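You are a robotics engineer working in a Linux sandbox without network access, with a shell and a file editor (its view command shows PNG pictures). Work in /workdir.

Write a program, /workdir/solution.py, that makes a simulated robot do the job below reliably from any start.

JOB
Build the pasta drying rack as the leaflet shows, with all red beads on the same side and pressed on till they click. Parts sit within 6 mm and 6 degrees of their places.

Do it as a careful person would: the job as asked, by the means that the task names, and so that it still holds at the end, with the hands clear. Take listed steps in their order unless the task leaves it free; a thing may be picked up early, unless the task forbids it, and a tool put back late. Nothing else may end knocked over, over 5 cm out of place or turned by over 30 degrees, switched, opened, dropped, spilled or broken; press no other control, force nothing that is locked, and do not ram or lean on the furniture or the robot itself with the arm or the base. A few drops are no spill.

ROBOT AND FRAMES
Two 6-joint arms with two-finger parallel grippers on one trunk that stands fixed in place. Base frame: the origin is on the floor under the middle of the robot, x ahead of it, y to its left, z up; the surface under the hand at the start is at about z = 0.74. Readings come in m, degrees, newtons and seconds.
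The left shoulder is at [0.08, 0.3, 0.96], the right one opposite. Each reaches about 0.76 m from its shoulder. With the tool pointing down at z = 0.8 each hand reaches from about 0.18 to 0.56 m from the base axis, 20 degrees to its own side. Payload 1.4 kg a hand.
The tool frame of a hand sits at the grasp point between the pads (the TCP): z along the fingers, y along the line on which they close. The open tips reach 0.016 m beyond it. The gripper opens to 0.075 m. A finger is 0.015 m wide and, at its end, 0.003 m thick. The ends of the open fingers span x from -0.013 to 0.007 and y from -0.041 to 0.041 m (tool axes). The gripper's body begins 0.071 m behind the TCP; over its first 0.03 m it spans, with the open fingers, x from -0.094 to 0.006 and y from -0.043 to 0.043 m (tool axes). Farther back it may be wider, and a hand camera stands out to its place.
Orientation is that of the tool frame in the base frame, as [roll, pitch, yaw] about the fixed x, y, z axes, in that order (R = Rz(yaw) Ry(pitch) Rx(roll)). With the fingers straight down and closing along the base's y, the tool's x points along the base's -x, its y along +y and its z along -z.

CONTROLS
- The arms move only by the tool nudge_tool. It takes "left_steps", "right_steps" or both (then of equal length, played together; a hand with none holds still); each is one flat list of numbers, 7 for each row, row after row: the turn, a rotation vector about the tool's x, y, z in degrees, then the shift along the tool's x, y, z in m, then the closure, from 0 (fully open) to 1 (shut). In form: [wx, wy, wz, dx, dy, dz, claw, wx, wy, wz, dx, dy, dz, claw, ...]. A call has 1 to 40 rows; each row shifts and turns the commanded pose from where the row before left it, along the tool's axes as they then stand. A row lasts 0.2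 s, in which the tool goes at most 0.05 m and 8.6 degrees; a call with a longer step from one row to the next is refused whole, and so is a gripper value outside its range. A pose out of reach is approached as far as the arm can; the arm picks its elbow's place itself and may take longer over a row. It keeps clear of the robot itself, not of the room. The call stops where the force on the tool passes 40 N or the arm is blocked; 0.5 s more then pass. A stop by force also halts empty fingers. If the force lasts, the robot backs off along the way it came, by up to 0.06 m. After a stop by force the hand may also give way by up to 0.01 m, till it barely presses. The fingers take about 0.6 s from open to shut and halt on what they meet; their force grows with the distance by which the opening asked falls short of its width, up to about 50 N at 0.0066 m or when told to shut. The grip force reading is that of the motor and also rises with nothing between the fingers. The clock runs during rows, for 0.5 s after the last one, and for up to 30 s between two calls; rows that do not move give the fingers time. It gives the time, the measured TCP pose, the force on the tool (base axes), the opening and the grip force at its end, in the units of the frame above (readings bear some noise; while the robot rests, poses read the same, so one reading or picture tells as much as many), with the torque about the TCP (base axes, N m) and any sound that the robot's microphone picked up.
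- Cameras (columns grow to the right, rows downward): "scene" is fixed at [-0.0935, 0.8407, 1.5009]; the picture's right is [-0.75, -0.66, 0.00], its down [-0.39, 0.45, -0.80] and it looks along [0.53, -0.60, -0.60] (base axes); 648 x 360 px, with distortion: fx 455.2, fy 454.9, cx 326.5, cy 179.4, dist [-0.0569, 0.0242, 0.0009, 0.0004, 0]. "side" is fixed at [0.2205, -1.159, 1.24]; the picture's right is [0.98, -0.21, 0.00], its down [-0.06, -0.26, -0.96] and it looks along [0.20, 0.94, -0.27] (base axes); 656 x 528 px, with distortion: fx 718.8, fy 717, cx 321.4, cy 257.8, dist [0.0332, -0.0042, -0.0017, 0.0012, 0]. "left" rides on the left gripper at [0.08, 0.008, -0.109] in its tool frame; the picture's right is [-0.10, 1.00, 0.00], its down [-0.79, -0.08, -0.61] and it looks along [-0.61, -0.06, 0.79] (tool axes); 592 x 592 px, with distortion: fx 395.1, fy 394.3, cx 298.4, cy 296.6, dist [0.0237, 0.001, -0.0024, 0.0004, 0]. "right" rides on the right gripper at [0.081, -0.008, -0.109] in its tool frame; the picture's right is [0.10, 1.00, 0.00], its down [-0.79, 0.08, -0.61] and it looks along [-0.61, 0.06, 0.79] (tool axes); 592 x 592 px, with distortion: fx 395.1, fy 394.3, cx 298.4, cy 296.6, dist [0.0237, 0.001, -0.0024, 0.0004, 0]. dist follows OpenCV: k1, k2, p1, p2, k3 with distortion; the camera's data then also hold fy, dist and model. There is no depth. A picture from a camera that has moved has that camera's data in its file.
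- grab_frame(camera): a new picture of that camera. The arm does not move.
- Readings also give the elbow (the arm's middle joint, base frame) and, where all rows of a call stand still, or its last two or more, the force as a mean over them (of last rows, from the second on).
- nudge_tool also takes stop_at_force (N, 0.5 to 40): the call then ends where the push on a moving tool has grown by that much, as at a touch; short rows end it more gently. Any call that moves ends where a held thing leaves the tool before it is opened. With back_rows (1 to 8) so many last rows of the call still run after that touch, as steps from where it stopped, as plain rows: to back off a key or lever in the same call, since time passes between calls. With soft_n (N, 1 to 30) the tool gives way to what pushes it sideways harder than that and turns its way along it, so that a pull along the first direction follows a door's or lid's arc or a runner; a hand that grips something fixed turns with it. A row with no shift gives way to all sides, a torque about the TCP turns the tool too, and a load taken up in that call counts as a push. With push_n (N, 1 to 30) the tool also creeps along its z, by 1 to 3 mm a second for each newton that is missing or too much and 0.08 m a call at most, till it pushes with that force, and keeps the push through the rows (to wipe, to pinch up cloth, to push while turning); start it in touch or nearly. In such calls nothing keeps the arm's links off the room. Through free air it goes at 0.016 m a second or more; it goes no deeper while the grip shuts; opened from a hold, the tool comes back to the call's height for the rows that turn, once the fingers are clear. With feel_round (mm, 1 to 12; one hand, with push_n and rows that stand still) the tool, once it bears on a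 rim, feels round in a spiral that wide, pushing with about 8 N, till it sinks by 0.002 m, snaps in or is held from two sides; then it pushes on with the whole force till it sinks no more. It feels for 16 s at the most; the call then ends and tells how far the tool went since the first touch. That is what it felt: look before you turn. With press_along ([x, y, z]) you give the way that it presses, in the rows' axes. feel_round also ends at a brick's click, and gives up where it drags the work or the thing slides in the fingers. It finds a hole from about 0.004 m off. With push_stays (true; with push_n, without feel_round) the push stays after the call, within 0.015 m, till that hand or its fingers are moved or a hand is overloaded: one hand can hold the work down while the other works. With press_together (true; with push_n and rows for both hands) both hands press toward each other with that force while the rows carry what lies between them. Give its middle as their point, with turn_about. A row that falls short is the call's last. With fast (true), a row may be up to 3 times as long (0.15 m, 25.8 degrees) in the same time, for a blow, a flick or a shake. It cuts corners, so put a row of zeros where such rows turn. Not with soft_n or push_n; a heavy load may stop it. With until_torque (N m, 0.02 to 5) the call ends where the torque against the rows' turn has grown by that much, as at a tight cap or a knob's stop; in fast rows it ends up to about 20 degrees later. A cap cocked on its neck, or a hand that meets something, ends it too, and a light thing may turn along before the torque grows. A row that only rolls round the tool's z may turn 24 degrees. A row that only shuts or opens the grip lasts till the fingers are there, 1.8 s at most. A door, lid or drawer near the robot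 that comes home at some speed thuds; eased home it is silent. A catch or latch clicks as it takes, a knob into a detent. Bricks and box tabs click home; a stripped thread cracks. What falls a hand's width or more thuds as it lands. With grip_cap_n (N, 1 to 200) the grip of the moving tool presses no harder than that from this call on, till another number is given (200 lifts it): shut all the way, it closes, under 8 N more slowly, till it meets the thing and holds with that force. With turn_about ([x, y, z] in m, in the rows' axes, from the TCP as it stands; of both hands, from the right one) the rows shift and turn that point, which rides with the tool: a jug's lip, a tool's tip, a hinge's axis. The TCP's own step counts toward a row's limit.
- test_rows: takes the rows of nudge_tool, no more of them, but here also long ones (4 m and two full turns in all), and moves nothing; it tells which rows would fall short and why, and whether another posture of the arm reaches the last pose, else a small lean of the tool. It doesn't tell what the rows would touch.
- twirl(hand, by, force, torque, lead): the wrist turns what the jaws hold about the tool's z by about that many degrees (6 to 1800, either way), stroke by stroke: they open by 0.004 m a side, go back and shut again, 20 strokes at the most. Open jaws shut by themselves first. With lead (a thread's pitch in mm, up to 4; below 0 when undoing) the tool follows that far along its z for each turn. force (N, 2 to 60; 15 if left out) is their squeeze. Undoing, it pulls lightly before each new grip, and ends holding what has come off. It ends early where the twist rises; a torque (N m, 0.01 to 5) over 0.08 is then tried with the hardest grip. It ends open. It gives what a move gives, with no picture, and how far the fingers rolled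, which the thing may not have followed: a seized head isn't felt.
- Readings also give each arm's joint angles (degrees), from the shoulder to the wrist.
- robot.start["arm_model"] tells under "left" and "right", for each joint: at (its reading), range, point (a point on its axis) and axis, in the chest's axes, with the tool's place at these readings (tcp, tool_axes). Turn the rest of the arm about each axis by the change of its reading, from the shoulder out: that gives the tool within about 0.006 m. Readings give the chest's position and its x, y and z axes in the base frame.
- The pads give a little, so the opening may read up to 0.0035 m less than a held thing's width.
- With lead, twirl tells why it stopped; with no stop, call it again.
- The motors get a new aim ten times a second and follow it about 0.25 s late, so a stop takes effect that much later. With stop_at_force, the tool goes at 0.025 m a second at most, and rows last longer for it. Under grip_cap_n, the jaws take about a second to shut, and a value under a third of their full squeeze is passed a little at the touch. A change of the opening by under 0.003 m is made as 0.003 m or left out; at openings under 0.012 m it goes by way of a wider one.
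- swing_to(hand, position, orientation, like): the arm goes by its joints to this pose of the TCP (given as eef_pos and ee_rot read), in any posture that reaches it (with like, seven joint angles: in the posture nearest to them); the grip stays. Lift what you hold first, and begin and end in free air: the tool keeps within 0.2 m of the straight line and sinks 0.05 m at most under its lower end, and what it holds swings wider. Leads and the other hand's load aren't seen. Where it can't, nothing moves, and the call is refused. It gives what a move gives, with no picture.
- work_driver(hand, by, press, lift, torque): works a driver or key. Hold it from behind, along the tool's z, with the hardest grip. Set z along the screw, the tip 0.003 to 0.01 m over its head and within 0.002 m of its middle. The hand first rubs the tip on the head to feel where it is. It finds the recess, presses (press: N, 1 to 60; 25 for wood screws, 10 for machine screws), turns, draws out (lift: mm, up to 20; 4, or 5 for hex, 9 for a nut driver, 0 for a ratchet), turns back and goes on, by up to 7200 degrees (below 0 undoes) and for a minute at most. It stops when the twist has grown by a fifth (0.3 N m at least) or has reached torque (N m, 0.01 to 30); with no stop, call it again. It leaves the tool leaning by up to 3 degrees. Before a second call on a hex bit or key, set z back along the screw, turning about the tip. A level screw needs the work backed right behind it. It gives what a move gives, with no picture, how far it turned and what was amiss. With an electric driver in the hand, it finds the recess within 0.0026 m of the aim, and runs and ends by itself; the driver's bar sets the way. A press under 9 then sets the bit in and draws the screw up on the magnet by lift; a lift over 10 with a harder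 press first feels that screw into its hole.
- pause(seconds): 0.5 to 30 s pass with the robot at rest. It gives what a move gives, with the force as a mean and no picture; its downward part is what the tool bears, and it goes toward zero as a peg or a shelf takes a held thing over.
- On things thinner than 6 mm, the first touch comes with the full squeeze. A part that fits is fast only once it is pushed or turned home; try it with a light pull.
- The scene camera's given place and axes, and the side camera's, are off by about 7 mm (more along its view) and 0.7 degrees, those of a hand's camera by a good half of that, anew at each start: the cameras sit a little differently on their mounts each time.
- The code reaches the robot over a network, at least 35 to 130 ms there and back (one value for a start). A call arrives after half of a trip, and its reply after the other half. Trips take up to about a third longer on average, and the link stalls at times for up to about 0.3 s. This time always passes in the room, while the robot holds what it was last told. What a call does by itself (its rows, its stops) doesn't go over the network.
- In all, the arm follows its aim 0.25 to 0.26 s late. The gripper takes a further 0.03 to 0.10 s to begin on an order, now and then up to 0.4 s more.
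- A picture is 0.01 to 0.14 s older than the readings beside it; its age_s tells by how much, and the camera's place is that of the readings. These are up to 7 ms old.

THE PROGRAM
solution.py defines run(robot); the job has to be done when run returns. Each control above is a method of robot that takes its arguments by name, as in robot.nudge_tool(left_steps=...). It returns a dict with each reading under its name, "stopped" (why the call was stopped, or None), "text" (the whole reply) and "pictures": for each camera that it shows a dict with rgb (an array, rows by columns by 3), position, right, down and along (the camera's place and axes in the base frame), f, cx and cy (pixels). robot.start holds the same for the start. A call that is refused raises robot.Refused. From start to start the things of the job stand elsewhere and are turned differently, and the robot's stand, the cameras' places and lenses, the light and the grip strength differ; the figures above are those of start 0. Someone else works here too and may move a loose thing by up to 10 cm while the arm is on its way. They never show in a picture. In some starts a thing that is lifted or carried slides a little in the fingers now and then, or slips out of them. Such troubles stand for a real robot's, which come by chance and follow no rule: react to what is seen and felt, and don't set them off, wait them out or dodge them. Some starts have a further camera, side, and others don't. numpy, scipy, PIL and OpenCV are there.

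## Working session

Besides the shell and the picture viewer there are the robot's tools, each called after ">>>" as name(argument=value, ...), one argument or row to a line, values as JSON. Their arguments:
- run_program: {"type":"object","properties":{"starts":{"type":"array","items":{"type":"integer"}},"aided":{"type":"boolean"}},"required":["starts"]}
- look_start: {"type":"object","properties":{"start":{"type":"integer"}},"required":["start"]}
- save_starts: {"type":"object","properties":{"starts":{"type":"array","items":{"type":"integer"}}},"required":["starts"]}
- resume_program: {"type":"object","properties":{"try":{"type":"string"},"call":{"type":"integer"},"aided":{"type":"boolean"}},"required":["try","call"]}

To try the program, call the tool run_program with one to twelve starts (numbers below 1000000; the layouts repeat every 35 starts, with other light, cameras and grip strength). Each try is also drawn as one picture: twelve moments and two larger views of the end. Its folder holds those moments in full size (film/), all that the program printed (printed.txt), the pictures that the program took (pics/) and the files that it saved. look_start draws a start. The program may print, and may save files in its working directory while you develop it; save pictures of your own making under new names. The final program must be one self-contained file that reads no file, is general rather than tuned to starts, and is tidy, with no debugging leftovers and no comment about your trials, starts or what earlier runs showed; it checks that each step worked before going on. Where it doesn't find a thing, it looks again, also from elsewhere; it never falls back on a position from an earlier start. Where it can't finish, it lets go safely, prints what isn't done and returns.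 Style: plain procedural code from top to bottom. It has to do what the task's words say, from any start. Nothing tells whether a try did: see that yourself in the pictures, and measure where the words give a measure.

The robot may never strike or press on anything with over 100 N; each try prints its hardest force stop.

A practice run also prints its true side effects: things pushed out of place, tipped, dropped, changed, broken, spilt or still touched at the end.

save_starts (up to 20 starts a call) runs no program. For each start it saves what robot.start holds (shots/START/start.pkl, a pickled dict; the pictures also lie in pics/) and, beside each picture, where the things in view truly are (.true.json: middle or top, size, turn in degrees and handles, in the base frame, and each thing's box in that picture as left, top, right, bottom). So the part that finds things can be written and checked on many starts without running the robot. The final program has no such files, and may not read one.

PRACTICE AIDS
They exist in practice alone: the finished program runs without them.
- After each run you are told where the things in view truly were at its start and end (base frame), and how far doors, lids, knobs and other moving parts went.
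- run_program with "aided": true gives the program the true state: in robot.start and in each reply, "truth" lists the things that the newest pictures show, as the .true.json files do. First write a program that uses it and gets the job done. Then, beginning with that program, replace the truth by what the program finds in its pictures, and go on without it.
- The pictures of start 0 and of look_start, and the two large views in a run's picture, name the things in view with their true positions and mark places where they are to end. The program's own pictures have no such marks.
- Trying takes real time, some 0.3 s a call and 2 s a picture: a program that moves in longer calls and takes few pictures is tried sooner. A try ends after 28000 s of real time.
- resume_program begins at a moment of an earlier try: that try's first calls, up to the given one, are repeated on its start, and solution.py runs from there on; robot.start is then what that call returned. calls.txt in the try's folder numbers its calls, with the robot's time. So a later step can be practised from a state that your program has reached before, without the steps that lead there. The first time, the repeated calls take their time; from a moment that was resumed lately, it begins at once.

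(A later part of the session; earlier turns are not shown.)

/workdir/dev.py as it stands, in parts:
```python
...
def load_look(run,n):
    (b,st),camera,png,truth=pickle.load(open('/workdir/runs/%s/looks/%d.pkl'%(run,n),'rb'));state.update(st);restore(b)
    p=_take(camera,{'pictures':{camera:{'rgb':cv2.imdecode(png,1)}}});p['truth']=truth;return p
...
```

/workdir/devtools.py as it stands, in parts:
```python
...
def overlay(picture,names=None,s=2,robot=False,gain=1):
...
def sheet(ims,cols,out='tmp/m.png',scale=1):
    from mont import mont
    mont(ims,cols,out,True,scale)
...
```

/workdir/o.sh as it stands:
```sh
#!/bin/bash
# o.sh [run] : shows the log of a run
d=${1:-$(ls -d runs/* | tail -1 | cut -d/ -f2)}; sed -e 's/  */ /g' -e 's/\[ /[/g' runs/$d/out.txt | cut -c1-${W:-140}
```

>>> run_program(
  starts=[26,7,0,3,10,44],
  aided=true,
)

```text
start 26: the program ran to its end; ended at 1965 s after 929 calls; force stops 0; side effects: none; picture: runs/033_start26/film.png
truly, at the start (base frame, m): pasta rack foot middle [0.535, 0.07, 0.766], turned -99.0 degrees; flour tray middle [0.455, 0.516, 0.749], turned 112.0 degrees; rack upright middle [0.558, 0.335, 0.867], turned -99.0 degrees; rack upright middle [0.548, 0.272, 0.867], turned -99.0 degrees; drying rod middle [0.528, -0.192, 0.763], turned -71.0 degrees; drying rod middle [0.542, -0.23, 0.763], turned -71.0 degrees; drying rod middle [0.555, -0.268, 0.763], turned -71.0 degrees; drying rod middle [0.568, -0.306, 0.763], turned -71.0 degrees; drying rod middle [0.581, -0.343, 0.763], turned -71.0 degrees; drying rod middle [0.594, -0.381, 0.763], turned -71.0 degrees; end bead middle [0.354, 0.197, 0.757], turned -179.0 degrees; end bead middle [0.355, 0.143, 0.757], turned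 -179.0 degrees; end bead middle [0.357, 0.089, 0.757], turned -179.0 degrees; end bead middle [0.358, 0.035, 0.757], turned -179.0 degrees; end bead middle [0.359, -0.019, 0.757], turned -179.0 degrees; end bead middle [0.362, -0.073, 0.757], turned 2.0 degrees
truly, at the end (base frame, m): pasta rack foot middle [0.552, 0.062, 0.766], turned -93.0 degrees; flour tray middle [0.552, 0.064, 0.767], turned -93.0 degrees; rack upright middle [0.546, -0.042, 0.873], turned -93.0 degrees; rack upright middle [0.559, 0.166, 0.873], turned -93.0 degrees; drying rod middle [0.652, 0.052, 0.972], turned -4.0 degrees; drying rod middle [0.613, 0.053, 0.972], turned -3.0 degrees; drying rod middle [0.573, 0.059, 0.972], turned -3.0 degrees; drying rod middle [0.533, 0.057, 0.972], turned -3.0 degrees; drying rod middle [0.493, 0.063, 0.972], turned -3.0 degrees; drying rod middle [0.452, 0.064, 0.972], turned -4.0 degrees; end bead middle [0.62, 0.181, 0.972], turned 176.0 degrees; end bead middle [0.66, 0.18, 0.972], turned 176.0 degrees; end bead middle [0.501, 0.191, 0.972], turned 176.0 degrees; end bead middle [0.581, 0.187, 0.972], turned 176.0 degrees; end bead middle [0.54, 0.186, 0.972], turned 176.0 degrees; end bead middle [0.46, 0.192, 0.972], turned 176.0 degrees

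start 7: the program ran to its end; ended at 129 s after 47 calls; force stops 0; side effects: none; picture: runs/033_start7/film.png
truly, at the start (base frame, m): pasta rack foot middle [0.602, 0.061, 0.766], turned -176.0 degrees; flour tray middle [0.524, 0.589, 0.749], turned -14.0 degrees; rack upright middle [0.57, 0.392, 0.867], turned -72.0 degrees; rack upright middle [0.59, 0.331, 0.867], turned -72.0 degrees; drying rod middle [0.531, -0.117, 0.763], turned -112.0 degrees; drying rod middle [0.516, -0.154, 0.763], turned -112.0 degrees; drying rod middle [0.5, -0.191, 0.763], turned -112.0 degrees; drying rod middle [0.485, -0.228, 0.763], turned -112.0 degrees; drying rod middle [0.47, -0.265, 0.763], turned -112.0 degrees; drying rod middle [0.455, -0.302, 0.763], turned -112.0 degrees; end bead middle [0.378, 0.304, 0.757], turned -177.0 degrees; end bead middle [0.382, 0.251, 0.757], turned -177.0 degrees; end bead middle [0.386, 0.197, 0.757], turned -177.0 degrees; end bead middle [0.389, 0.143, 0.757], turned -177.0 degrees; end bead middle [0.393, 0.089, 0.757], turned -177.0 degrees; end bead middle [0.398, 0.035, 0.757], turned 4.0 degrees
truly, at the end (base frame, m): pasta rack foot middle [0.607, 0.094, 0.766], turned -97.0 degrees; flour tray middle [0.524, 0.589, 0.749], turned -14.0 degrees; rack upright middle [0.57, 0.392, 0.867], turned -72.0 degrees; rack upright middle [0.59, 0.33, 0.867], turned -72.0 degrees; drying rod middle [0.531, -0.117, 0.763], turned -112.0 degrees; drying rod middle [0.516, -0.154, 0.763], turned -112.0 degrees; drying rod middle [0.5, -0.191, 0.763], turned -112.0 degrees; drying rod middle [0.485, -0.228, 0.763], turned -112.0 degrees; drying rod middle [0.47, -0.265, 0.763], turned -112.0 degrees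; drying rod middle [0.455, -0.302, 0.763], turned -112.0 degrees; end bead middle [0.378, 0.304, 0.757], turned -177.0 degrees; end bead middle [0.382, 0.251, 0.757], turned -177.0 degrees; end bead middle [0.386, 0.197, 0.757], turned -177.0 degrees; end bead middle [0.389, 0.143, 0.757], turned -177.0 degrees; end bead middle [0.393, 0.089, 0.757], turned -177.0 degrees; end bead middle [0.398, 0.035, 0.757], turned 4.0 degrees

start 0: the program ran to its end; ended at 878 s after 420 calls; force stops 0; side effects: tallarin rod is still touched; picture: runs/033_start0/film.png
truly, at the start (base frame, m): pasta rack foot middle [0.599, 0.105, 0.766], turned -130.0 degrees; flour tray middle [0.583, 0.586, 0.749], turned 146.0 degrees; rack upright middle [0.574, 0.376, 0.867], turned -98.0 degrees; rack upright middle [0.565, 0.313, 0.867], turned -98.0 degrees; drying rod middle [0.467, -0.11, 0.763], turned -99.0 degrees; drying rod middle [0.461, -0.15, 0.763], turned -99.0 degrees; drying rod middle [0.455, -0.189, 0.763], turned -99.0 degrees; drying rod middle [0.449, -0.229, 0.763], turned -99.0 degrees; drying rod middle [0.443, -0.268, 0.763], turned -99.0 degrees; drying rod middle [0.437, -0.308, 0.763], turned -99.0 degrees; end bead middle [0.408, 0.251, 0.757], turned 174.0 degrees; end bead middle [0.402, 0.197, 0.757], turned 174.0 degrees; end bead middle [0.396, 0.143, 0.757], turned 174.0 degrees; end bead middle [0.391, 0.09, 0.757], turned 174.0 degrees; end bead middle [0.385, 0.036, 0.757], turned 174.0 degrees; end bead middle [0.381, -0.018, 0.757], turned -6.0 degrees
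truly, at the end (base frame, m): pasta rack foot middle [0.591, 0.075, 0.766], turned -97.0 degrees; flour tray middle [0.591, 0.078, 0.767], turned 83.0 degrees; rack upright middle [0.581, -0.027, 0.873], turned -97.0 degrees; rack upright middle [0.605, 0.179, 0.873], turned -96.0 degrees; drying rod middle [0.694, 0.063, 0.971], turned -6.0 degrees; drying rod middle [0.631, -0.169, 0.97], turned -7.0 degrees; drying rod middle [0.455, -0.189, 0.763], turned -99.0 degrees; drying rod middle [0.449, -0.229, 0.763], turned -99.0 degrees; drying rod middle [0.443, -0.268, 0.763], turned -99.0 degrees; drying rod middle [0.437, -0.308, 0.763], turned -99.0 degrees; end bead middle [0.408, 0.251, 0.757], turned 174.0 degrees; end bead middle [0.402, 0.197, 0.757], turned 174.0 degrees; end bead middle [0.396, 0.143, 0.757], turned 174.0 degrees; end bead middle [0.391, 0.09, 0.757], turned 174.0 degrees; end bead middle [0.385, 0.036, 0.757], turned 174.0 degrees; end bead middle [0.381, -0.018, 0.757], turned -6.0 degrees

start 3: the program ran to its end; ended at 1195 s after 516 calls; force stops 0; side effects: none; picture: runs/033_start3/film.png
truly, at the start (base frame, m): pasta rack foot middle [0.563, 0.044, 0.766], turned -96.0 degrees; flour tray middle [0.511, 0.496, 0.749], turned 32.0 degrees; rack upright middle [0.565, 0.327, 0.867], turned -60.0 degrees; rack upright middle [0.597, 0.272, 0.867], turned -60.0 degrees; drying rod middle [0.498, -0.193, 0.763], turned -91.0 degrees; drying rod middle [0.497, -0.233, 0.763], turned -91.0 degrees; drying rod middle [0.496, -0.273, 0.763], turned -91.0 degrees; drying rod middle [0.495, -0.313, 0.763], turned -91.0 degrees; drying rod middle [0.495, -0.353, 0.763], turned -91.0 degrees; drying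 rod middle [0.494, -0.393, 0.763], turned -91.0 degrees; end bead middle [0.412, 0.268, 0.757], turned 172.0 degrees; end bead middle [0.405, 0.214, 0.757], turned 172.0 degrees; end bead middle [0.398, 0.161, 0.757], turned 172.0 degrees; end bead middle [0.391, 0.107, 0.757], turned 172.0 degrees; end bead middle [0.384, 0.054, 0.757], turned 172.0 degrees; end bead middle [0.378, 0.0, 0.757], turned -7.0 degrees
truly, at the end (base frame, m): pasta rack foot middle [0.572, 0.042, 0.766], turned -95.0 degrees; flour tray middle [0.571, 0.045, 0.767], turned -95.0 degrees; rack upright middle [0.562, -0.062, 0.873], turned -96.0 degrees; rack upright middle [0.581, 0.146, 0.873], turned -95.0 degrees; drying rod middle [0.669, 0.01, 0.972], turned -6.0 degrees; drying rod middle [0.63, 0.019, 0.972], turned -5.0 degrees; drying rod middle [0.591, 0.034, 0.972], turned -5.0 degrees; drying rod middle [0.551, 0.039, 0.972], turned -5.0 degrees; drying rod middle [0.512, 0.043, 0.972], turned -5.0 degrees; drying rod middle [0.472, 0.05, 0.972], turned -5.0 degrees; end bead middle [0.412, 0.268, 0.757], turned 172.0 degrees; end bead middle [0.405, 0.214, 0.757], turned 172.0 degrees; end bead middle [0.398, 0.161, 0.757], turned 172.0 degrees; end bead middle [0.391, 0.107, 0.757], turned 172.0 degrees; end bead middle [0.384, 0.054, 0.757], turned 172.0 degrees; end bead middle [0.378, 0.0, 0.757], turned -7.0 degrees

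start 10: the program ran to its end; ended at 770 s after 336 calls; force stops 0; side effects: tallarin rod is still touched; picture: runs/033_start10/film.png
truly, at the start (base frame, m): pasta rack foot middle [0.505, 0.139, 0.766], turned -81.0 degrees; flour tray middle [0.609, 0.61, 0.749], turned -92.0 degrees; rack upright middle [0.536, 0.419, 0.867], turned -94.0 degrees; rack upright middle [0.53, 0.353, 0.867], turned -94.0 degrees; drying rod middle [0.537, -0.1, 0.763], turned -92.0 degrees; drying rod middle [0.536, -0.14, 0.763], turned -92.0 degrees; drying rod middle [0.535, -0.18, 0.763], turned -92.0 degrees; drying rod middle [0.534, -0.22, 0.763], turned -92.0 degrees; drying rod middle [0.532, -0.26, 0.763], turned -92.0 degrees; drying rod middle [0.531, -0.3, 0.763], turned -92.0 degrees; end bead middle [0.33, 0.294, 0.757], turned -180.0 degrees; end bead middle [0.331, 0.24, 0.757], turned -180.0 degrees; end bead middle [0.332, 0.186, 0.757], turned -180.0 degrees; end bead middle [0.332, 0.132, 0.757], turned -180.0 degrees; end bead middle [0.333, 0.078, 0.757], turned -180.0 degrees; end bead middle [0.335, 0.024, 0.757], turned 1.0 degrees
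truly, at the end (base frame, m): pasta rack foot middle [0.515, -0.094, 0.77], turned -110.0 degrees; flour tray middle [0.514, -0.094, 0.771], turned 70.0 degrees; rack upright middle [0.471, -0.191, 0.878], turned -110.0 degrees; rack upright middle [0.546, 0.007, 0.876], turned -110.0 degrees; drying rod middle [0.593, -0.131, 0.982], turned -20.0 degrees; drying rod middle [0.539, -0.139, 0.976], turned -10.0 degrees; drying rod middle [0.518, -0.318, 0.763], turned -92.0 degrees; drying rod middle [0.516, -0.358, 0.763], turned -92.0 degrees; drying rod middle [0.515, -0.398, 0.763], turned -92.0 degrees; drying rod middle [0.513, -0.438, 0.763], turned -92.0 degrees; end bead middle [0.33, 0.294, 0.757], turned -180.0 degrees; end bead middle [0.331, 0.24, 0.757], turned -180.0 degrees; end bead middle [0.332, 0.186, 0.757], turned -180.0 degrees; end bead middle [0.332, 0.132, 0.757], turned -180.0 degrees; end bead middle [0.333, 0.078, 0.757], turned -180.0 degrees; end bead middle [0.335, 0.024, 0.757], turned 1.0 degrees

start 44: the program ran to its end; ended at 1673 s after 787 calls; force stops 0; side effects: tallarin rod is still touched; tallarin upright is still touched; picture: runs/033_start44/film.png
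truly, at the start (base frame, m): pasta rack foot middle [0.506, 0.1, 0.766], turned -106.0 degrees; flour tray middle [0.482, 0.593, 0.749], turned 41.0 degrees; rack upright middle [0.457, 0.375, 0.867], turned -68.0 degrees; rack upright middle [0.481, 0.316, 0.867], turned -68.0 degrees; drying rod middle [0.354, -0.095, 0.763], turned -88.0 degrees; drying rod middle [0.355, -0.135, 0.763], turned -88.0 degrees; drying rod middle [0.356, -0.175, 0.763], turned -88.0 degrees; drying rod middle [0.358, -0.215, 0.763], turned -88.0 degrees; drying rod middle [0.359, -0.255, 0.763], turned -88.0 degrees; drying rod middle [0.36, -0.295, 0.763], turned -88.0 degrees; end bead middle [0.261, 0.277, 0.757], turned -178.0 degrees; end bead middle [0.263, 0.223, 0.757], turned -178.0 degrees; end bead middle [0.265, 0.169, 0.757], turned -178.0 degrees; end bead middle [0.268, 0.115, 0.757], turned -178.0 degrees; end bead middle [0.27, 0.061, 0.757], turned -178.0 degrees; end bead middle [0.274, 0.007, 0.757], turned 3.0 degrees
truly, at the end (base frame, m): pasta rack foot middle [0.545, 0.133, 0.766], turned -83.0 degrees; flour tray middle [0.544, 0.135, 0.767], turned -83.0 degrees; rack upright middle [0.532, 0.239, 0.873], turned -83.0 degrees; rack upright middle [0.56, 0.033, 0.873], turned -83.0 degrees; drying rod middle [0.609, 0.136, 0.972], turned 8.0 degrees; drying rod middle [0.65, 0.134, 0.971], turned 8.0 degrees; drying rod middle [0.569, 0.133, 0.972], turned 9.0 degrees; drying rod middle [0.544, 0.029, 0.975], turned 9.0 degrees; drying rod middle [0.359, -0.255, 0.763], turned -88.0 degrees; drying rod middle [0.36, -0.295, 0.763], turned -88.0 degrees; end bead middle [0.261, 0.277, 0.757], turned -178.0 degrees; end bead middle [0.263, 0.223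, 0.757], turned -178.0 degrees; end bead middle [0.265, 0.169, 0.757], turned -178.0 degrees; end bead middle [0.268, 0.115, 0.757], turned -178.0 degrees; end bead middle [0.27, 0.061, 0.757], turned -178.0 degrees; end bead middle [0.274, 0.007, 0.757], turned 3.0 degrees
```

```bash
cd /workdir; for s in 26 7 0 3 10 44; do echo "=== $s"; ./o.sh 033_start$s | grep -E "TROUBLE|FAILED|Error|guess" | tail -12; ./o.sh 033_start$s | tail -1; done
```

```text
=== 26
6 guess foot 0.75 [0.54 0.06 0.74]
6 guess cradle 0.81 [0.57 -0.29 0.74]
6 guess leaflet 0.94 [0.74 0.04 0.74]
6 guess holder 0.8 [0.56 0.3 0.74]
6 guess strip 0.91 [0.36 0.06 0.74]
6 guess tray 0.75 [0.46 0.51 0.74]
166 TROUBLE the tray is off the middle
929 CK end t=1965 cpu=257
=== 7
6 guess foot 0.77 [0.6 0.06 0.74]
6 guess cradle 0.88 [0.5 -0.21 0.74]
6 guess leaflet 0.87 [0.78 0.07 0.74]
6 guess holder 0.79 [0.58 0.36 0.74]
6 guess strip 0.91 [0.39 0.17 0.74]
6 guess tray 0.67 [0.52 0.59 0.74]
43 TROUBLE the arm was stopped: stopped in row 6 (left hand): the held thing left the tool; the commanded pose is now the measured one
47 FAILED the upright 1 was dropped ['attempt', 'recover']
47 CK end t=128 cpu=21
=== 0
6 guess foot 0.73 [0.6 0.1 0.74]
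6 guess cradle 0.82 [0.46 -0.21 0.74]
6 guess leaflet 0.96 [0.79 0.11 0.74]
6 guess holder 0.83 [0.57 0.34 0.74]
6 guess strip 0.89 [0.4 0.12 0.74]
6 guess tray 0.69 [0.59 0.58 0.74]
273 TROUBLE the rod 4 does not go in
321 TROUBLE the rod 4 does not go in
372 TROUBLE the rod 4 does not go in
420 TROUBLE the rod 4 does not go in
420 FAILED the rod 4 does not go in ['attempt', 'fit_rod', 'thread_rod', 'enter']
420 CK end t=877 cpu=126
=== 3
6 guess foot 0.81 [0.56 0.04 0.74]
6 guess cradle 0.87 [0.5 -0.3 0.74]
6 guess leaflet 0.95 [0.76 0.12 0.74]
6 guess holder 0.9 [0.58 0.3 0.74]
6 guess strip 0.95 [0.39 0.13 0.74]
6 guess tray 0.68 [0.51 0.49 0.74]
516 TROUBLE no arm can do it from there
516 TROUBLE no arm can do it from there
516 TROUBLE no arm can do it from there
516 TROUBLE no arm can do it from there
516 FAILED no arm can do it from there ['attempt', 'fit_bead', 'take_bead', 'choose']
516 CK end t=1195 cpu=191
=== 10
6 guess foot 0.81 [0.51 0.14 0.74]
6 guess cradle 0.88 [0.54 -0.2 0.74]
6 guess leaflet 0.95 [0.71 0.26 0.74]
6 guess holder 0.82 [0.53 0.39 0.74]
6 guess strip 0.92 [0.33 0.16 0.74]
6 guess tray 0.6 [0.6 0.61 0.74]
320 TROUBLE the rod 4 does not go in
326 TROUBLE the rod 4 is not seen where it should be
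333 TROUBLE the rod 4 is not seen where it should be
336 TROUBLE the rod 4 is not seen where it should be
336 FAILED the rod 4 is not seen where it should be ['attempt', 'fit_rod', 'thread_rod', 'check', 'watch']
336 CK end t=765 cpu=137
=== 44
6 guess tray 0.59 [0.48 0.59 0.74]
210 TROUBLE the rod 4 is not seen where it should be
278 TROUBLE the rod 4 does not go in
330 TROUBLE the rod 4 does not go in
497 TROUBLE the rod 3 is stuck
533 TROUBLE the rod 3 is stuck
600 TROUBLE the rod 3 does not go in
721 TROUBLE the rod 2 is stuck
743 TROUBLE the rod 2 is stuck
765 TROUBLE the rod 2 is stuck
787 TROUBLE the rod 2 is stuck
787 FAILED the rod 2 is stuck ['attempt', 'fit_rod', 'thread_rod', 'advance']
787 CK end t=1670 cpu=313
```

View /workdir/runs/033_start26/film.png

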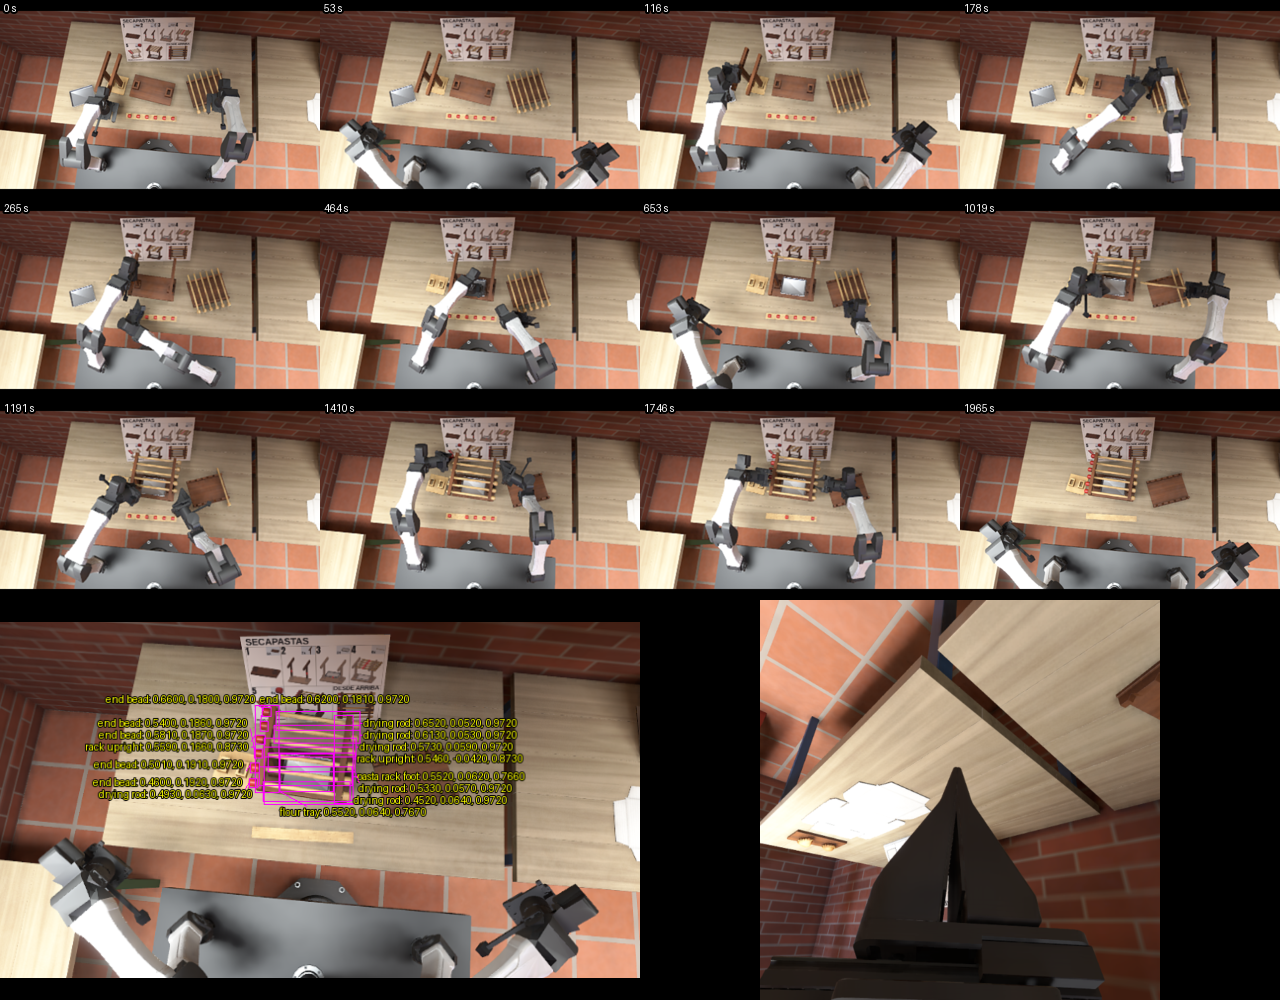

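```bash
cd /workdir && ./o.sh 033_start7 | tail -22; echo; ./o.sh 033_start0 | grep -v look | sed -n '/STEP 5/,$p' | head -90
```

```text
15 STEP 1 set_up_foot
15 site 13570.08 1.23 [0.6 0.11] 88
15 choose 4.52 49
20 look left foot:0.76/238 d0.2/0.0
22 look left foot:0.76/258 d0.1/0.0
24 look left foot:0.88/269 d0.1/0.0
25 width 0.0386
31 look left foot:0.72/388 d3.1/1.0
31 site 1.28 1.16 [0.6 0.11] 88
31 CK step 1 t=104 cpu=19
31 STEP 2 fit_upright -1
31 choose 0.44 70
33 look left holder:0.85/606 d0.6/0.0 upright1:0.82/311 d0.1/0.1
35 look left holder:0.84/658 d0.1/0.0 upright1:0.84/410 d0.0/0.1
40 look left holder:0.69/755 d0.1/0.0 upright1:0.69/446 d0.0/0.1
41 width 0.0158
42 >> stopped in row 6 (left hand): the held thing left the tool; the commanded pose is now the measured one
43 TROUBLE the arm was stopped: stopped in row 6 (left hand): the held thing left the tool; the commanded pose is now the measured one
43 CK trouble t=128 cpu=21
47 CK dropped t=128 cpu=21
47 FAILED the upright 1 was dropped ['attempt', 'recover']
47 CK end t=128 cpu=21

141 STEP 5 fit_rod 0
141 choose 2.61 2072
148 width 0.0215
150 choose 1.25 15
150 spin -40 228
161 surprise 0.1
163 pushed [7. 1. -0.3 0.1 -0.1 0.1]
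165 seen [1.6 1.3 -1.4 0.1 0.1 -0.1] aim [0.8 -1.9 2.4 -0.2 -0.2 0. ]
168 surprise 0.7
170 pushed [7.2 -0. 0.5 0.1 -0.1 -0. ]
172 seen [7.7 -0. 0.6 0.1 -0.1 -0.1] aim [0.6 -1.6 2.5 -0. -0.2 -0. ]
175 at 30 [-1.9 0.8 -0.3 -0. 0.3 -0. ]
180 at 188 [5.6 1.2 -0.3 -0.3 0.1 0.4]
185 surprise 1.4
188 surprise 1.0
191 surprise 0.5
193 pushed [7.1 0.2 -0.2 0. -0.1 -0.1]
195 seen [7.1 -0.2 1.2 -0. -0.3 -0.2] aim [1.1 -0.8 1.2 -0.1 -0.2 -0. ]
198 at 236 [-8.3 -0.1 -0.7 -0.2 0.2 0.1]
200 choose 2.77 40
202 home [-6.5 0.3 -0.8 -0.1 -0.1 -0.1] 0.6
208 home [-1.9 0. -0.4 -0. -0. -0. ] 0.2
208 CK step 5 t=509 cpu=92
208 STEP 6 fit_rod 1
208 choose 2.73 1803
217 width 0.0215
219 choose 2.02 13
219 spin -40 100
231 surprise 6.9
234 surprise 0.4
236 pushed [2.4 -0.9 -3.3 0.3 0.7 -0.1]
238 seen [-0.1 -0.5 -2.3 -0. 0.7 -0.1] aim [0.9 -1. 0.8 0. -0.2 -0. ]
241 surprise 0.3
243 pushed [1.1 -0. -3.4 0.3 1. -0.1]
245 seen [-0. 0.4 -3. -0.1 1.2 -0.2] aim [0.5 -1.4 0.6 0. -0.2 -0.2]
248 surprise 0.3
250 pushed [0.9 -2. -2.7 -0.2 1. -0.3]
252 seen [0.4 -1.7 -1.4 -0.4 1. -0.4] aim [0.3 -2.6 1.2 -0.2 -0.2 -0.2]
255 surprise 0.2
257 pushed [0.8 -0.6 -5.5 0. 1. -0.2]
259 seen [0.2 -0.3 -4.7 -0.2 1.2 -0.3] aim [0.3 -1. 0.4 0. -0.1 -0.1]
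262 surprise 0.6
264 pushed [1.1 1. -4.3 0.2 1.1 -0.2]
266 seen [0.3 1.5 -3. -0. 0.9 -0.3] aim [0.6 -1.9 0.5 -0.1 -0.1 -0.1]
269 surprise 0.4
271 pushed [1.2 -3.2 -4.1 0.1 1.1 -0.3]
273 seen [0.4 -2.7 -3.1 -0.1 1.1 -0.3] aim [0.6 -0.6 0.7 0. -0.1 -0.1]
273 TROUBLE the rod 4 does not go in
273 CK trouble t=643 cpu=106
274 choose 2.01 13
274 spin -40 100
282 surprise 0.1
284 pushed [1.8 -1.6 -3.2 -0.1 1. -0.3]
286 seen [0.7 -1.9 -2.4 -0.2 1. -0.4] aim [0.7 -2.1 0.4 -0.2 -0.1 -0.1]
289 surprise 0.3
291 pushed [1.2 -1. -3.3 0. 0.8 0.1]
293 seen [0.3 -1. -3.2 -0.1 0.9 0. ] aim [0.7 -1.4 0.8 -0.1 -0.2 -0.1]
296 surprise 0.5
298 pushed [1. -0.6 -3.3 -0. 1.2 -0. ]
300 seen [0.6 -0.8 -2.4 -0.1 1.1 -0.1] aim [0.6 -2. 1. -0.1 -0.1 -0.1]
303 surprise 0.4
305 pushed [0.9 -0.9 -4.9 -0.1 1. -0.2]
307 seen [0.2 -0.8 -4.4 -0.1 0.9 -0.2] aim [0.7 -1. 1.2 -0.1 -0.1 -0.1]
310 surprise 0.2
312 pushed [1. 0.2 -3.3 0.1 1. -0.2]
314 seen [0.2 0.1 -2.6 -0. 1. -0.3] aim [0.8 -2. 1.5 -0.2 -0.1 -0.1]
317 surprise 0.7
319 pushed [1.2 -3.3 -3.1 0. 1. -0.3]
321 seen [0.5 -3. -2.5 0. 1. -0.3] aim [0.8 -1.7 0.9 -0.1 -0.1 -0.1]
321 TROUBLE the rod 4 does not go in
321 CK trouble t=720 cpu=112
322 choose 2.01 13
322 spin -40 100
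330 surprise 0.6
332 pushed [1.7 -1.7 -2.8 0. 0.8 -0. ]
334 seen [0.4 -1.4 -3.1 -0. 1. -0.1] aim [0.3 -1.6 0.3 -0.1 -0.1 -0.1]
337 surprise 0.3
339 pushed [1.1 -3.3 -3.7 0. 1. -0.5]
341 seen [0.5 -3.1 -4.1 -0. 1.1 -0.4] aim [0.7 -1.8 0.6 -0.1 -0.2 -0.1]
344 surprise 0.8
347 surprise 0.3
349 pushed [1.4 -1.6 -3. -0. 1.2 -0.2]
351 seen [0.8 -1.5 -2.1 -0.1 1.1 -0.3] aim [0.9 -1.1 0.8 -0.1 -0.1 -0.1]
354 surprise 0.5
356 pushed [1.3 -1.3 -4.4 0.1 0.8 -0.3]
358 seen [0.5 -0.9 -4. 0.1 0.9 -0.2] aim [0.8 -1.6 0.9 -0.1 -0.1 -0.1]
361 surprise 0.5
363 pushed [1.3 0.7 -3.8 0.1 1. -0.3]
365 seen [0.3 0.8 -3. 0. 1. -0.3] aim [0.2 -1.2 -0.1 -0. -0.1 -0.1]
368 surprise 0.3
```

```bash
cd /workdir && cat devtools.py; cat shares.py; ./o.sh 033_start0 | sed -n '/STEP 6/,$p' | head -40
```

```text
import core,cv2,numpy as np,pickle
from core import *
np.set_printoptions(precision=2,suppress=True,linewidth=200)
def overlay(picture,names=None,s=2,robot=False,gain=1):
    im=cv2.resize(picture['rgb'][:,:,::-1],None,fx=s,fy=s,interpolation=cv2.INTER_CUBIC)
    if gain!=1: im=(255*(im/255.)**(1/gain)).astype(np.uint8)
    names=things() if names is None else names
    C=inverse(where(picture['camera']));rb,balls=robot_screens()
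    poses={n:C@where(n) for n in names}
    E=visible_edges(picture,poses,rb+screens_of(n for n in things() if n not in names),balls) if names else {}
    def dots(uv,col):
        for u in uv: cv2.circle(im,(int((u[0]+.5)*s*16-8),int((u[1]+.5)*s*16-8)),9,col,-1,cv2.LINE_AA,4)
    for n in E: dots(project(picture['lens'],apply(poses[n],E[n][0])),(0,255,0))
    if robot:
        for T,part in rb:
            X=apply(C@T,edge_points([part],C@T,picture['lens'])[0]);dots(project(picture['lens'],X[X[:,2]>.01]),(255,255,0))
    return im
def sheet(ims,cols,out='tmp/m.png',scale=1):
    from mont import mont
    mont(ims,cols,out,True,scale)
def put_truth(truth,sig=1):
    n={}
    for t in truth:
        k=t['name'];i=n[k]=n.get(k,-1)+1;x,y,z=t['centre'];d=spread([2*sig,2*sig,.5],[.2,.2,sig])
        if 'foot' in k: put('foot',None,on_table(x,y,t['yaw']),d,FOOT)
        if 'tray' in k: put('tray',None,on_table(x,y,t['yaw']),d,TRAY)
        if 'upright' in k: put('upright %d'%i,None,on_table(x,y,t['yaw'],.012),spread([2*sig,2*sig,.5],2),UPRIGHT)
        if 'rod' in k: put('rod %d'%i,None,on_table(x,y,t['yaw']+90,.023)@shift(-.12,0,0),d,ROD)
        if 'bead' in k: put('bead %d'%i,None,on_table(x,y,(t['yaw']+90)%180-180,.017),d,BEAD)
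def load_start(s):
    import json,glob
    class R: start=pickle.load(open(f'/workdir/shots/{s}/start.pkl','rb'))
    begin(R);return R.start,json.load(open(glob.glob(f'/workdir/shots/{s}/pics/*scene.true.json')[0]))['things']

SURVEYS={7:'016',10:'016',0:'017',1:'017',4:'017',13:'017',15:'017',19:'017',27:'017',30:'017',44:'017',53:'017'}
def load_survey(s):
    S,P,E=pickle.load(open(f'/workdir/runs/{SURVEYS[s]}_start{s}/log.pkl','rb'))
    class R: start=S
    begin(R)
    for p in P: p['tones']=np.sqrt(p['rgb'].astype(np.float32)+10)*10
    return S,P,E

def load_close():
    L=pickle.load(open('/workdir/runs/005_start1/log.pkl','rb'))
    S=dict(L[0]['r']);S['pictures']={}
    S['pictures']={'right':L[0]['pic']}
    S2=dict(L[16]['r']);S2['pictures']={'left':L[16]['pic']}
    class R: start=S
    begin(R)
    pic=L[16]['pic'];u,_,v=np.linalg.svd(np.column_stack([pic['right'],pic['down'],pic['along']]))
    state['lenses']['left']=state['lenses']['right']
    put('left camera','left',inverse(read_pose(S2,'left'))@pose(u@v,pic['position']),spread(3,.4))
    P=[]
    for x in L[:27]:
        P.append({'camera':x['cam']+' camera','lens':state['lenses'][x['cam']],'rgb':x['pic']['rgb'],'tones':np.sqrt(x['pic']['rgb'].astype(np.float32)+10)*10,
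          'posture':{h:(read_joints(x['r'],h),np.zeros(6),x['r'][h+'_width']) for h in HANDS}})
    return L[27]['truth'],P
def crop(picture,name,s=4,pad=12,gain=1,names=None,box=None,dots=True):
    T=inverse(where(picture['camera']))@where(name)
    X=edge_points(frames[name]['shape'],T,picture['lens'])[0]
    if box is not None: X=np.array(box)*MM
    uv=project(picture['lens'],apply(T,X));a=np.maximum(uv.min(0)-pad,0).astype(int);b=np.minimum(uv.max(0)+pad,picture['lens']['size']).astype(int)
    im=overlay(picture,names if dots else [],s,gain=gain)[a[1]*s:b[1]*s,a[0]*s:b[0]*s]
    return im[::-1,::-1].copy() if picture['camera'][0] in 'lr' else im

def versus(truth):
    out={}
    for t in truth:
        k=[w for w in('foot','tray','upright','rod','bead') if w in t['name']][0]
        off={'foot':(0,0,.026),'tray':(0,0,.009),'upright':(0,0,.115),'rod':(.12,0,0),'bead':(0,0,0)}[k]
        c=[apply(where(n),off)-t['centre'] for n in things() if n.startswith(k)]
        if c: out.setdefault(k,[]).append(min(c,key=length)*1000)
    return ' '.join('%s(%s)'%(k[:4],','.join('%.0f'%x for x in max(v,key=length))) for k,v in out.items())

def put_layout(E,sd=1):
    T={k:[t for t in E if k in t['name']] for k in('foot','upright','rod','bead','tray')}
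    mid=lambda k:np.mean([t['centre'] for t in T[k]],0)[:2]
    put_found('foot',on_table(*mid('foot'),T['foot'][0]['yaw']));put_found('holder',on_table(*mid('upright'),T['upright'][0]['yaw']))
    if T['tray']: put_found('tray',on_table(*mid('tray'),T['tray'][0]['yaw']))
    put_found('cradle',on_table(*mid('rod'),T['rod'][0]['yaw']+90)@shift(.007,0,0))
    b=np.array([t['centre'] for t in T['bead']]);d=b[b[:,1].argmin()]-b[b[:,1].argmax()];put_found('strip',on_table(*mid('bead'),math.atan2(d[1],d[0])/DEG))
    for k in('foot','holder','cradle','strip','tray'):
        if k in frames: pl=frames[k]['place'];state['cov'][pl,pl]=np.diag(spread([sd,sd,.3],[.03,.03,.4*sd])**2)
def layouts():
    import os,json,glob
    seen=set()
    for s in sorted(int(x) for x in os.listdir('/workdir/shots')):
        if not os.path.exists(f'/workdir/shots/{s}/start.pkl') or s%35 in seen: continue
        th={(t['name'],tuple(t['centre'])):t for f in glob.glob(f'/workdir/shots/{s}/pics/*.true.json') for t in json.load(open(f))['things']}
        if len(th)<15: print('few',s,len(th));continue
        seen.add(s%35);load_start(s);put_layout(list(th.values()));yield s
import re,sys,collections,numpy as np
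D=collections.defaultdict(list)
for r in sys.argv[1:]:
    for l in open(f'runs/{r}/out.txt'):
        if ' look ' in l:
            for n,s,c in re.findall(r'([a-z]+)\d?:([\d.]+)/(\d+)',l): D[n].append((float(s),int(c),r[4:],l.split()[0]))
for n,v in D.items():
    s=np.array([x[0] for x in v if x[1]>0]);print(n,len(v),np.percentile(s,[0,5,25,50,90]).round(2),[x for x in sorted(v) if x[1]>0][:4])
208 STEP 6 fit_rod 1
208 choose 2.73 1803
211 look right cradle:0.83/674 d0.1/0.0 rod4:0.87/125 d0.1/0.0
213 look right cradle:0.83/555 d0.1/0.0 rod4:0.85/124 d0.0/0.0
215 look right cradle:0.76/391 d0.1/0.0 rod4:0.79/99 d0.1/0.0
217 width 0.0215
219 look right rod4:0.64/72 d0.4/0.4
219 choose 2.02 13
219 spin -40 100
225 look right rod4:0.78/73 d0.5/0.3 foot:0.80/39 d3.6/0.0 upright1:0.00/0 d0.0/0.1
226 look left rod4:0.75/72 d0.5/0.3 foot:0.89/569 d4.3/0.1 upright1:0.92/437 d0.2/0.6
230 look right rod4:0.80/75 d0.1/0.1 foot:0.72/62 d0.2/0.0 upright1:0.00/0 d0.0/0.0
231 look left rod4:0.79/71 d0.2/1.6 foot:0.87/572 d0.2/0.1 upright1:0.92/446 d0.1/0.0
231 surprise 6.9
233 look right rod4:0.82/72 d0.2/0.2 foot:0.71/61 d0.1/0.0 upright1:0.00/0 d0.0/0.0
234 look left rod4:0.76/73 d0.1/0.2 foot:0.88/572 d0.1/0.0 upright1:0.91/447 d0.1/0.0
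234 surprise 0.4
236 pushed [2.4 -0.9 -3.3 0.3 0.7 -0.1]
237 look right rod4:0.82/74 d0.1/0.2 foot:0.67/65 d0.5/0.0 upright1:0.00/0 d0.0/0.0
238 look left rod4:0.80/79 d0.0/0.3 foot:0.88/573 d0.2/0.0 upright1:0.90/452 d0.1/0.5
238 seen [-0.1 -0.5 -2.3 -0. 0.7 -0.1] aim [0.9 -1. 0.8 0. -0.2 -0. ]
240 look right rod4:0.81/74 d0.0/0.1 foot:0.74/65 d0.1/0.0 upright1:0.00/0 d0.0/0.0
241 look left rod4:0.79/75 d0.1/0.1 foot:0.89/575 d0.1/0.0 upright1:0.91/455 d0.1/0.1
241 surprise 0.3
243 pushed [1.1 -0. -3.4 0.3 1. -0.1]
244 look right rod4:0.81/73 d0.1/0.2 foot:0.71/64 d0.3/0.1 upright1:0.00/0 d0.0/0.0
245 look left rod4:0.74/79 d0.0/0.2 foot:0.90/571 d0.1/0.1 upright1:0.91/457 d0.1/0.3
245 seen [-0. 0.4 -3. -0.1 1.2 -0.2] aim [0.5 -1.4 0.6 0. -0.2 -0.2]
247 look right rod4:0.85/73 d0.0/0.1 foot:0.66/65 d0.0/0.0 upright1:0.00/0 d0.0/0.0
248 look left rod4:0.79/75 d0.0/0.1 foot:0.89/569 d0.1/0.0 upright1:0.91/454 d0.1/0.1
248 surprise 0.3
250 pushed [0.9 -2. -2.7 -0.2 1. -0.3]
251 look right rod4:0.78/73 d0.1/0.1 foot:0.71/68 d0.1/0.0 upright1:0.00/0 d0.0/0.0
252 look left rod4:0.82/80 d0.0/0.2 foot:0.90/573 d0.3/0.0 upright1:0.92/457 d0.1/0.3
252 seen [0.4 -1.7 -1.4 -0.4 1. -0.4] aim [0.3 -2.6 1.2 -0.2 -0.2 -0.2]
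254 look right rod4:0.82/73 d0.0/0.1 foot:0.71/64 d0.0/0.0 upright1:0.00/0 d0.0/0.0
255 look left rod4:0.79/77 d0.1/0.1 foot:0.90/572 d0.2/0.0 upright1:0.92/457 d0.1/0.1
255 surprise 0.2
257 pushed [0.8 -0.6 -5.5 0. 1. -0.2]
258 look right rod4:0.79/73 d0.1/0.2 foot:0.72/66 d0.2/0.1 upright1:0.00/0 d0.0/0.0
```

```bash
cd /workdir && cat > v.py <<'E'
# v.py RUN n... : overlays of looks (belief before the look)
import sys
from dev import *
run=sys.argv[1];ims=[]
for a in sys.argv[2:]:
    if a.startswith('-'): continue
    p=load_look(run,int(a))
    im=overlay(p,s=1 if '-1' in sys.argv else 2,gain=1.3)
    ims.append(im[::-1,::-1].copy() if p['camera'][0] in 'lr' else im)
sheet(ims,2 if len(ims)<5 else 3,scale=(0.6 if len(ims)>1 and '-1' not in sys.argv else 1))
E
python v.py 033_start0 240 241 244 245
```

```text
(no output)
```

View /workdir/tmp/m.png

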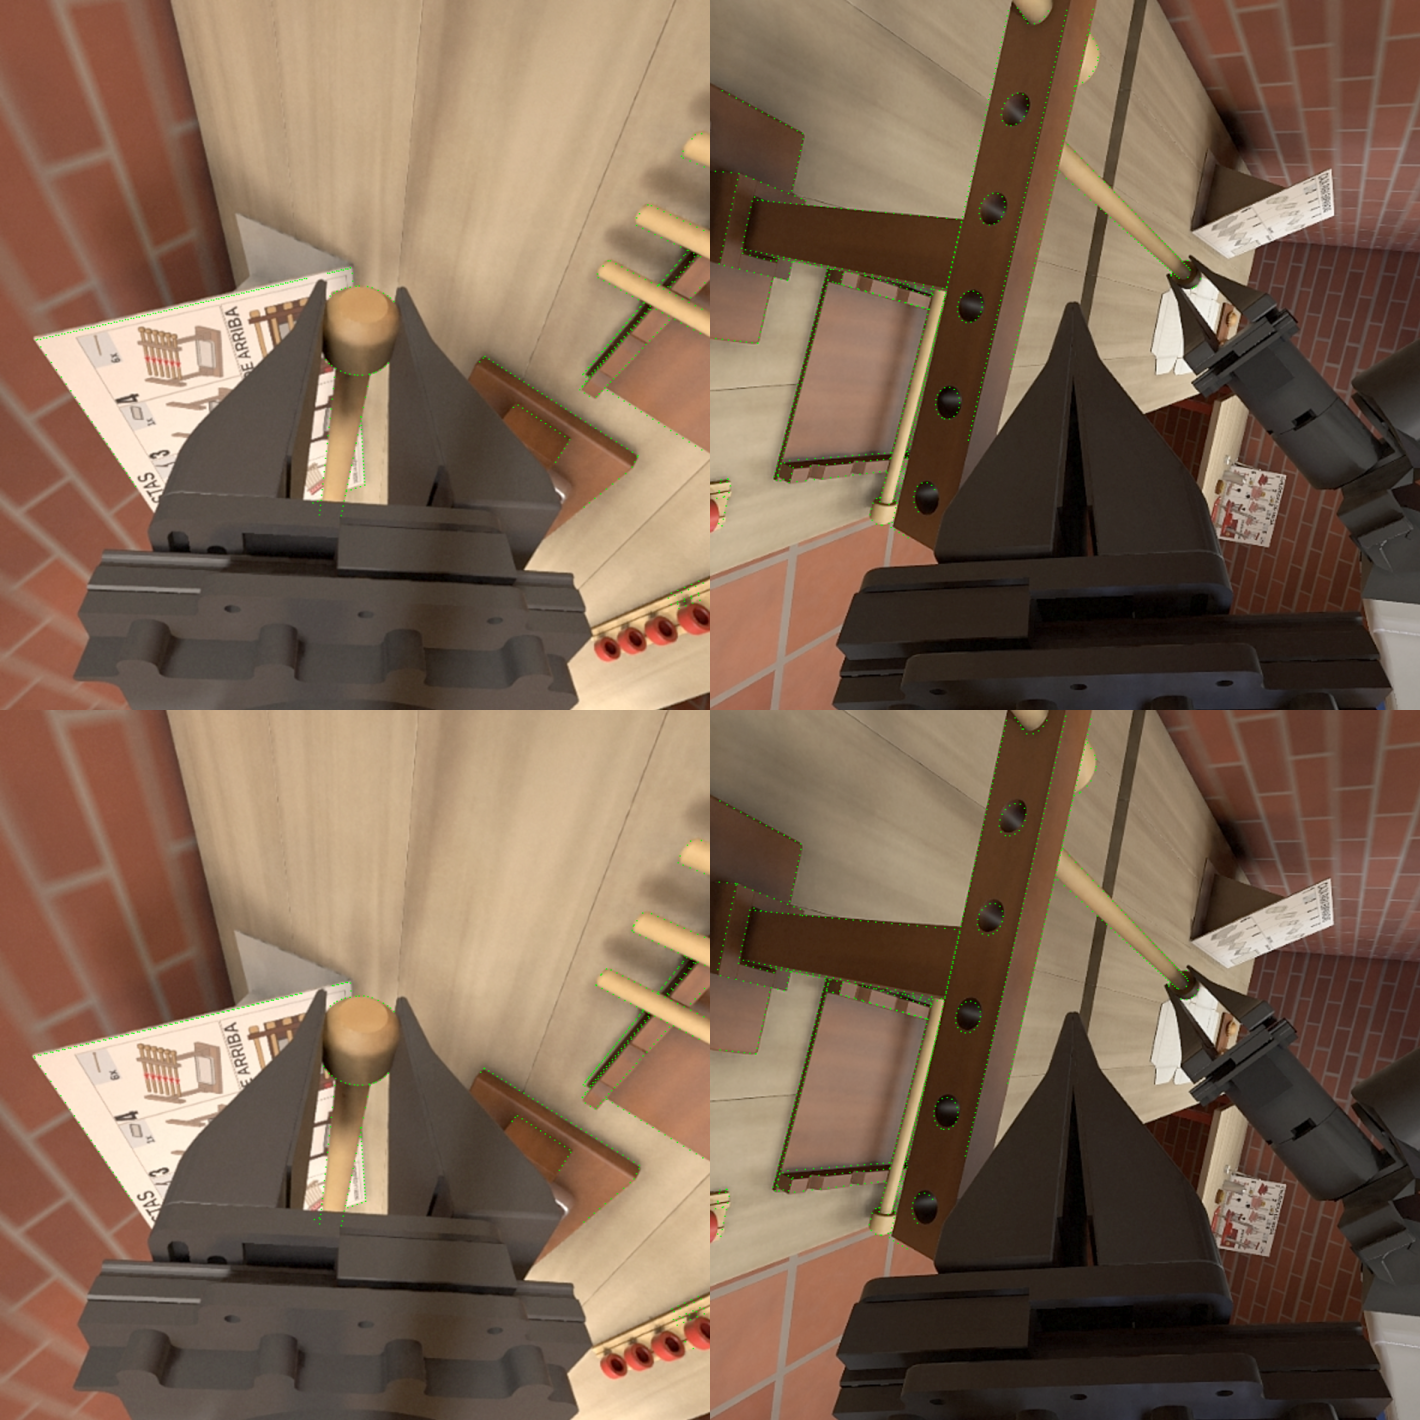

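```bash
cd /workdir && ./o.sh 033_start10 | grep -v look | sed -n '/STEP 1 /,/STEP 2/p;/STEP 5/,$p' | cut -c1-110 | head -100
```

```text
15 STEP 1 set_up_foot
15 site 5.68 0.54 [0.55 0.13] 91
15 choose 1.0 144
25 width 0.0385
29 site 0.69 0.48 [0.55 0.13] 91
29 CK step 1 t=89 cpu=19
29 STEP 2 fit_upright -1
156 STEP 5 fit_rod 0
156 choose 0.37 1888
166 width 0.0216
168 choose 0.17 14
168 spin -40 228
179 surprise 1.0
182 surprise 0.3
184 pushed [8.8 0.2 0.4 0.2 -0.1 0.1]
186 seen [8.1 -0.2 -0.3 0.2 0.1 0.1] aim [1.4 -2.2 3.4 -0.5 -0.2 0.1]
189 at 30 [-3.7 0.4 -0. -0.2 0.1 -0.2]
193 at 188 [5. 0.5 -0.8 0. -0. 0.1]
198 surprise 0.5
200 pushed [7.6 -0.3 -0.3 -0.2 -0. -0.1]
202 seen [8.5 0.1 0.2 -0.1 -0. -0.1] aim [2.4 -0.4 3.6 -0.1 -0.4 0.2]
205 at 241 [-4.1 -0.4 -0.7 -0.1 0. -0. ]
207 choose 2.9 38
209 home [-2.2 0. -0.5 -0.1 -0. -0. ] 0.5
209 CK step 5 t=487 cpu=78
209 STEP 6 fit_rod 1
209 choose 0.37 1748
218 width 0.0214
220 choose 0.15 16
220 spin -40 228
232 surprise 1.6
235 surprise 0.5
237 pushed [8.7 0.5 1.5 -0. -0.1 0.1]
239 seen [7.4 -0. 1.1 0.1 -0.1 0. ] aim [1.3 -1.3 2.9 -0.5 -0.2 0.1]
242 at 30 [-4. 0.4 0.6 0.2 -0.1 0. ]
246 at 188 [-0.1 -0.9 -2.3 -0.1 0.4 -0.2]
251 surprise 18.6
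254 surprise 0.8
257 surprise 0.2
259 pushed [-4.6 -5.8 -11.1 -0.4 2. -0.2]
261 seen [-2.8 -4. -2.1 -0.6 0.6 -0.2] aim [5. 3.6 3.2 0.3 -0.5 0.4]
264 surprise 1.7
267 surprise 1.8
270 surprise 3.1
272 pushed [-3.4 -6.1 -8.9 -0.2 1.5 -0.2]
274 seen [-4.2 -5.5 -2.4 -0.8 0.3 -0.5] aim [5. 5. 3.1 0.8 -0.7 0.5]
277 surprise 14.5
280 surprise 6.8
283 surprise 1.3
285 pushed [7.8 0.5 -0.3 0.5 0.4 -0.1]
287 seen [10.9 -15.3 -12.7 0.7 3.8 -3.5] aim [3.9 3.9 3.2 0.5 -0.5 0.4]
290 surprise 9.8
293 surprise 10.5
296 surprise 0.1
298 pushed [9.4 0.7 -0.3 0.4 -0.2 0. ]
300 seen [0.1 -13.4 -10.8 0.1 3. -2.8] aim [3.1 4.2 2.1 0.7 -0.4 0.4]
303 surprise 28.6
306 surprise 0.8
308 pushed [-3.2 -10.2 -7.8 -0.3 1.5 -0.6]
310 seen [-4.3 -9.3 -7.4 -0.2 1.8 -0.7] aim [4.6 5. 0.4 1. -0.3 0.7]
313 surprise 1.4
316 surprise 0.4
318 pushed [-2.9 -10.5 -10. -0.2 1.8 -0.3]
320 seen [-1.7 -9.9 -12.4 -1. 3.2 -0.6] aim [5. 5. -0.7 1. -0.2 0.7]
320 TROUBLE the rod 4 does not go in
320 CK trouble t=705 cpu=120
321 choose 2.05 16
321 spin -50 228
326 TROUBLE the rod 4 is not seen where it should be
326 CK trouble t=728 cpu=125
326 choose 1.76 17
326 spin -50 228
333 TROUBLE the rod 4 is not seen where it should be
333 CK trouble t=759 cpu=131
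333 choose 1.79 18
333 spin -50 228
336 TROUBLE the rod 4 is not seen where it should be
336 CK trouble t=765 cpu=137
336 FAILED the rod 4 is not seen where it should be ['attempt', 'fit_rod', 'thread_rod', 'check', 'watch']
336 CK end t=765 cpu=137
```

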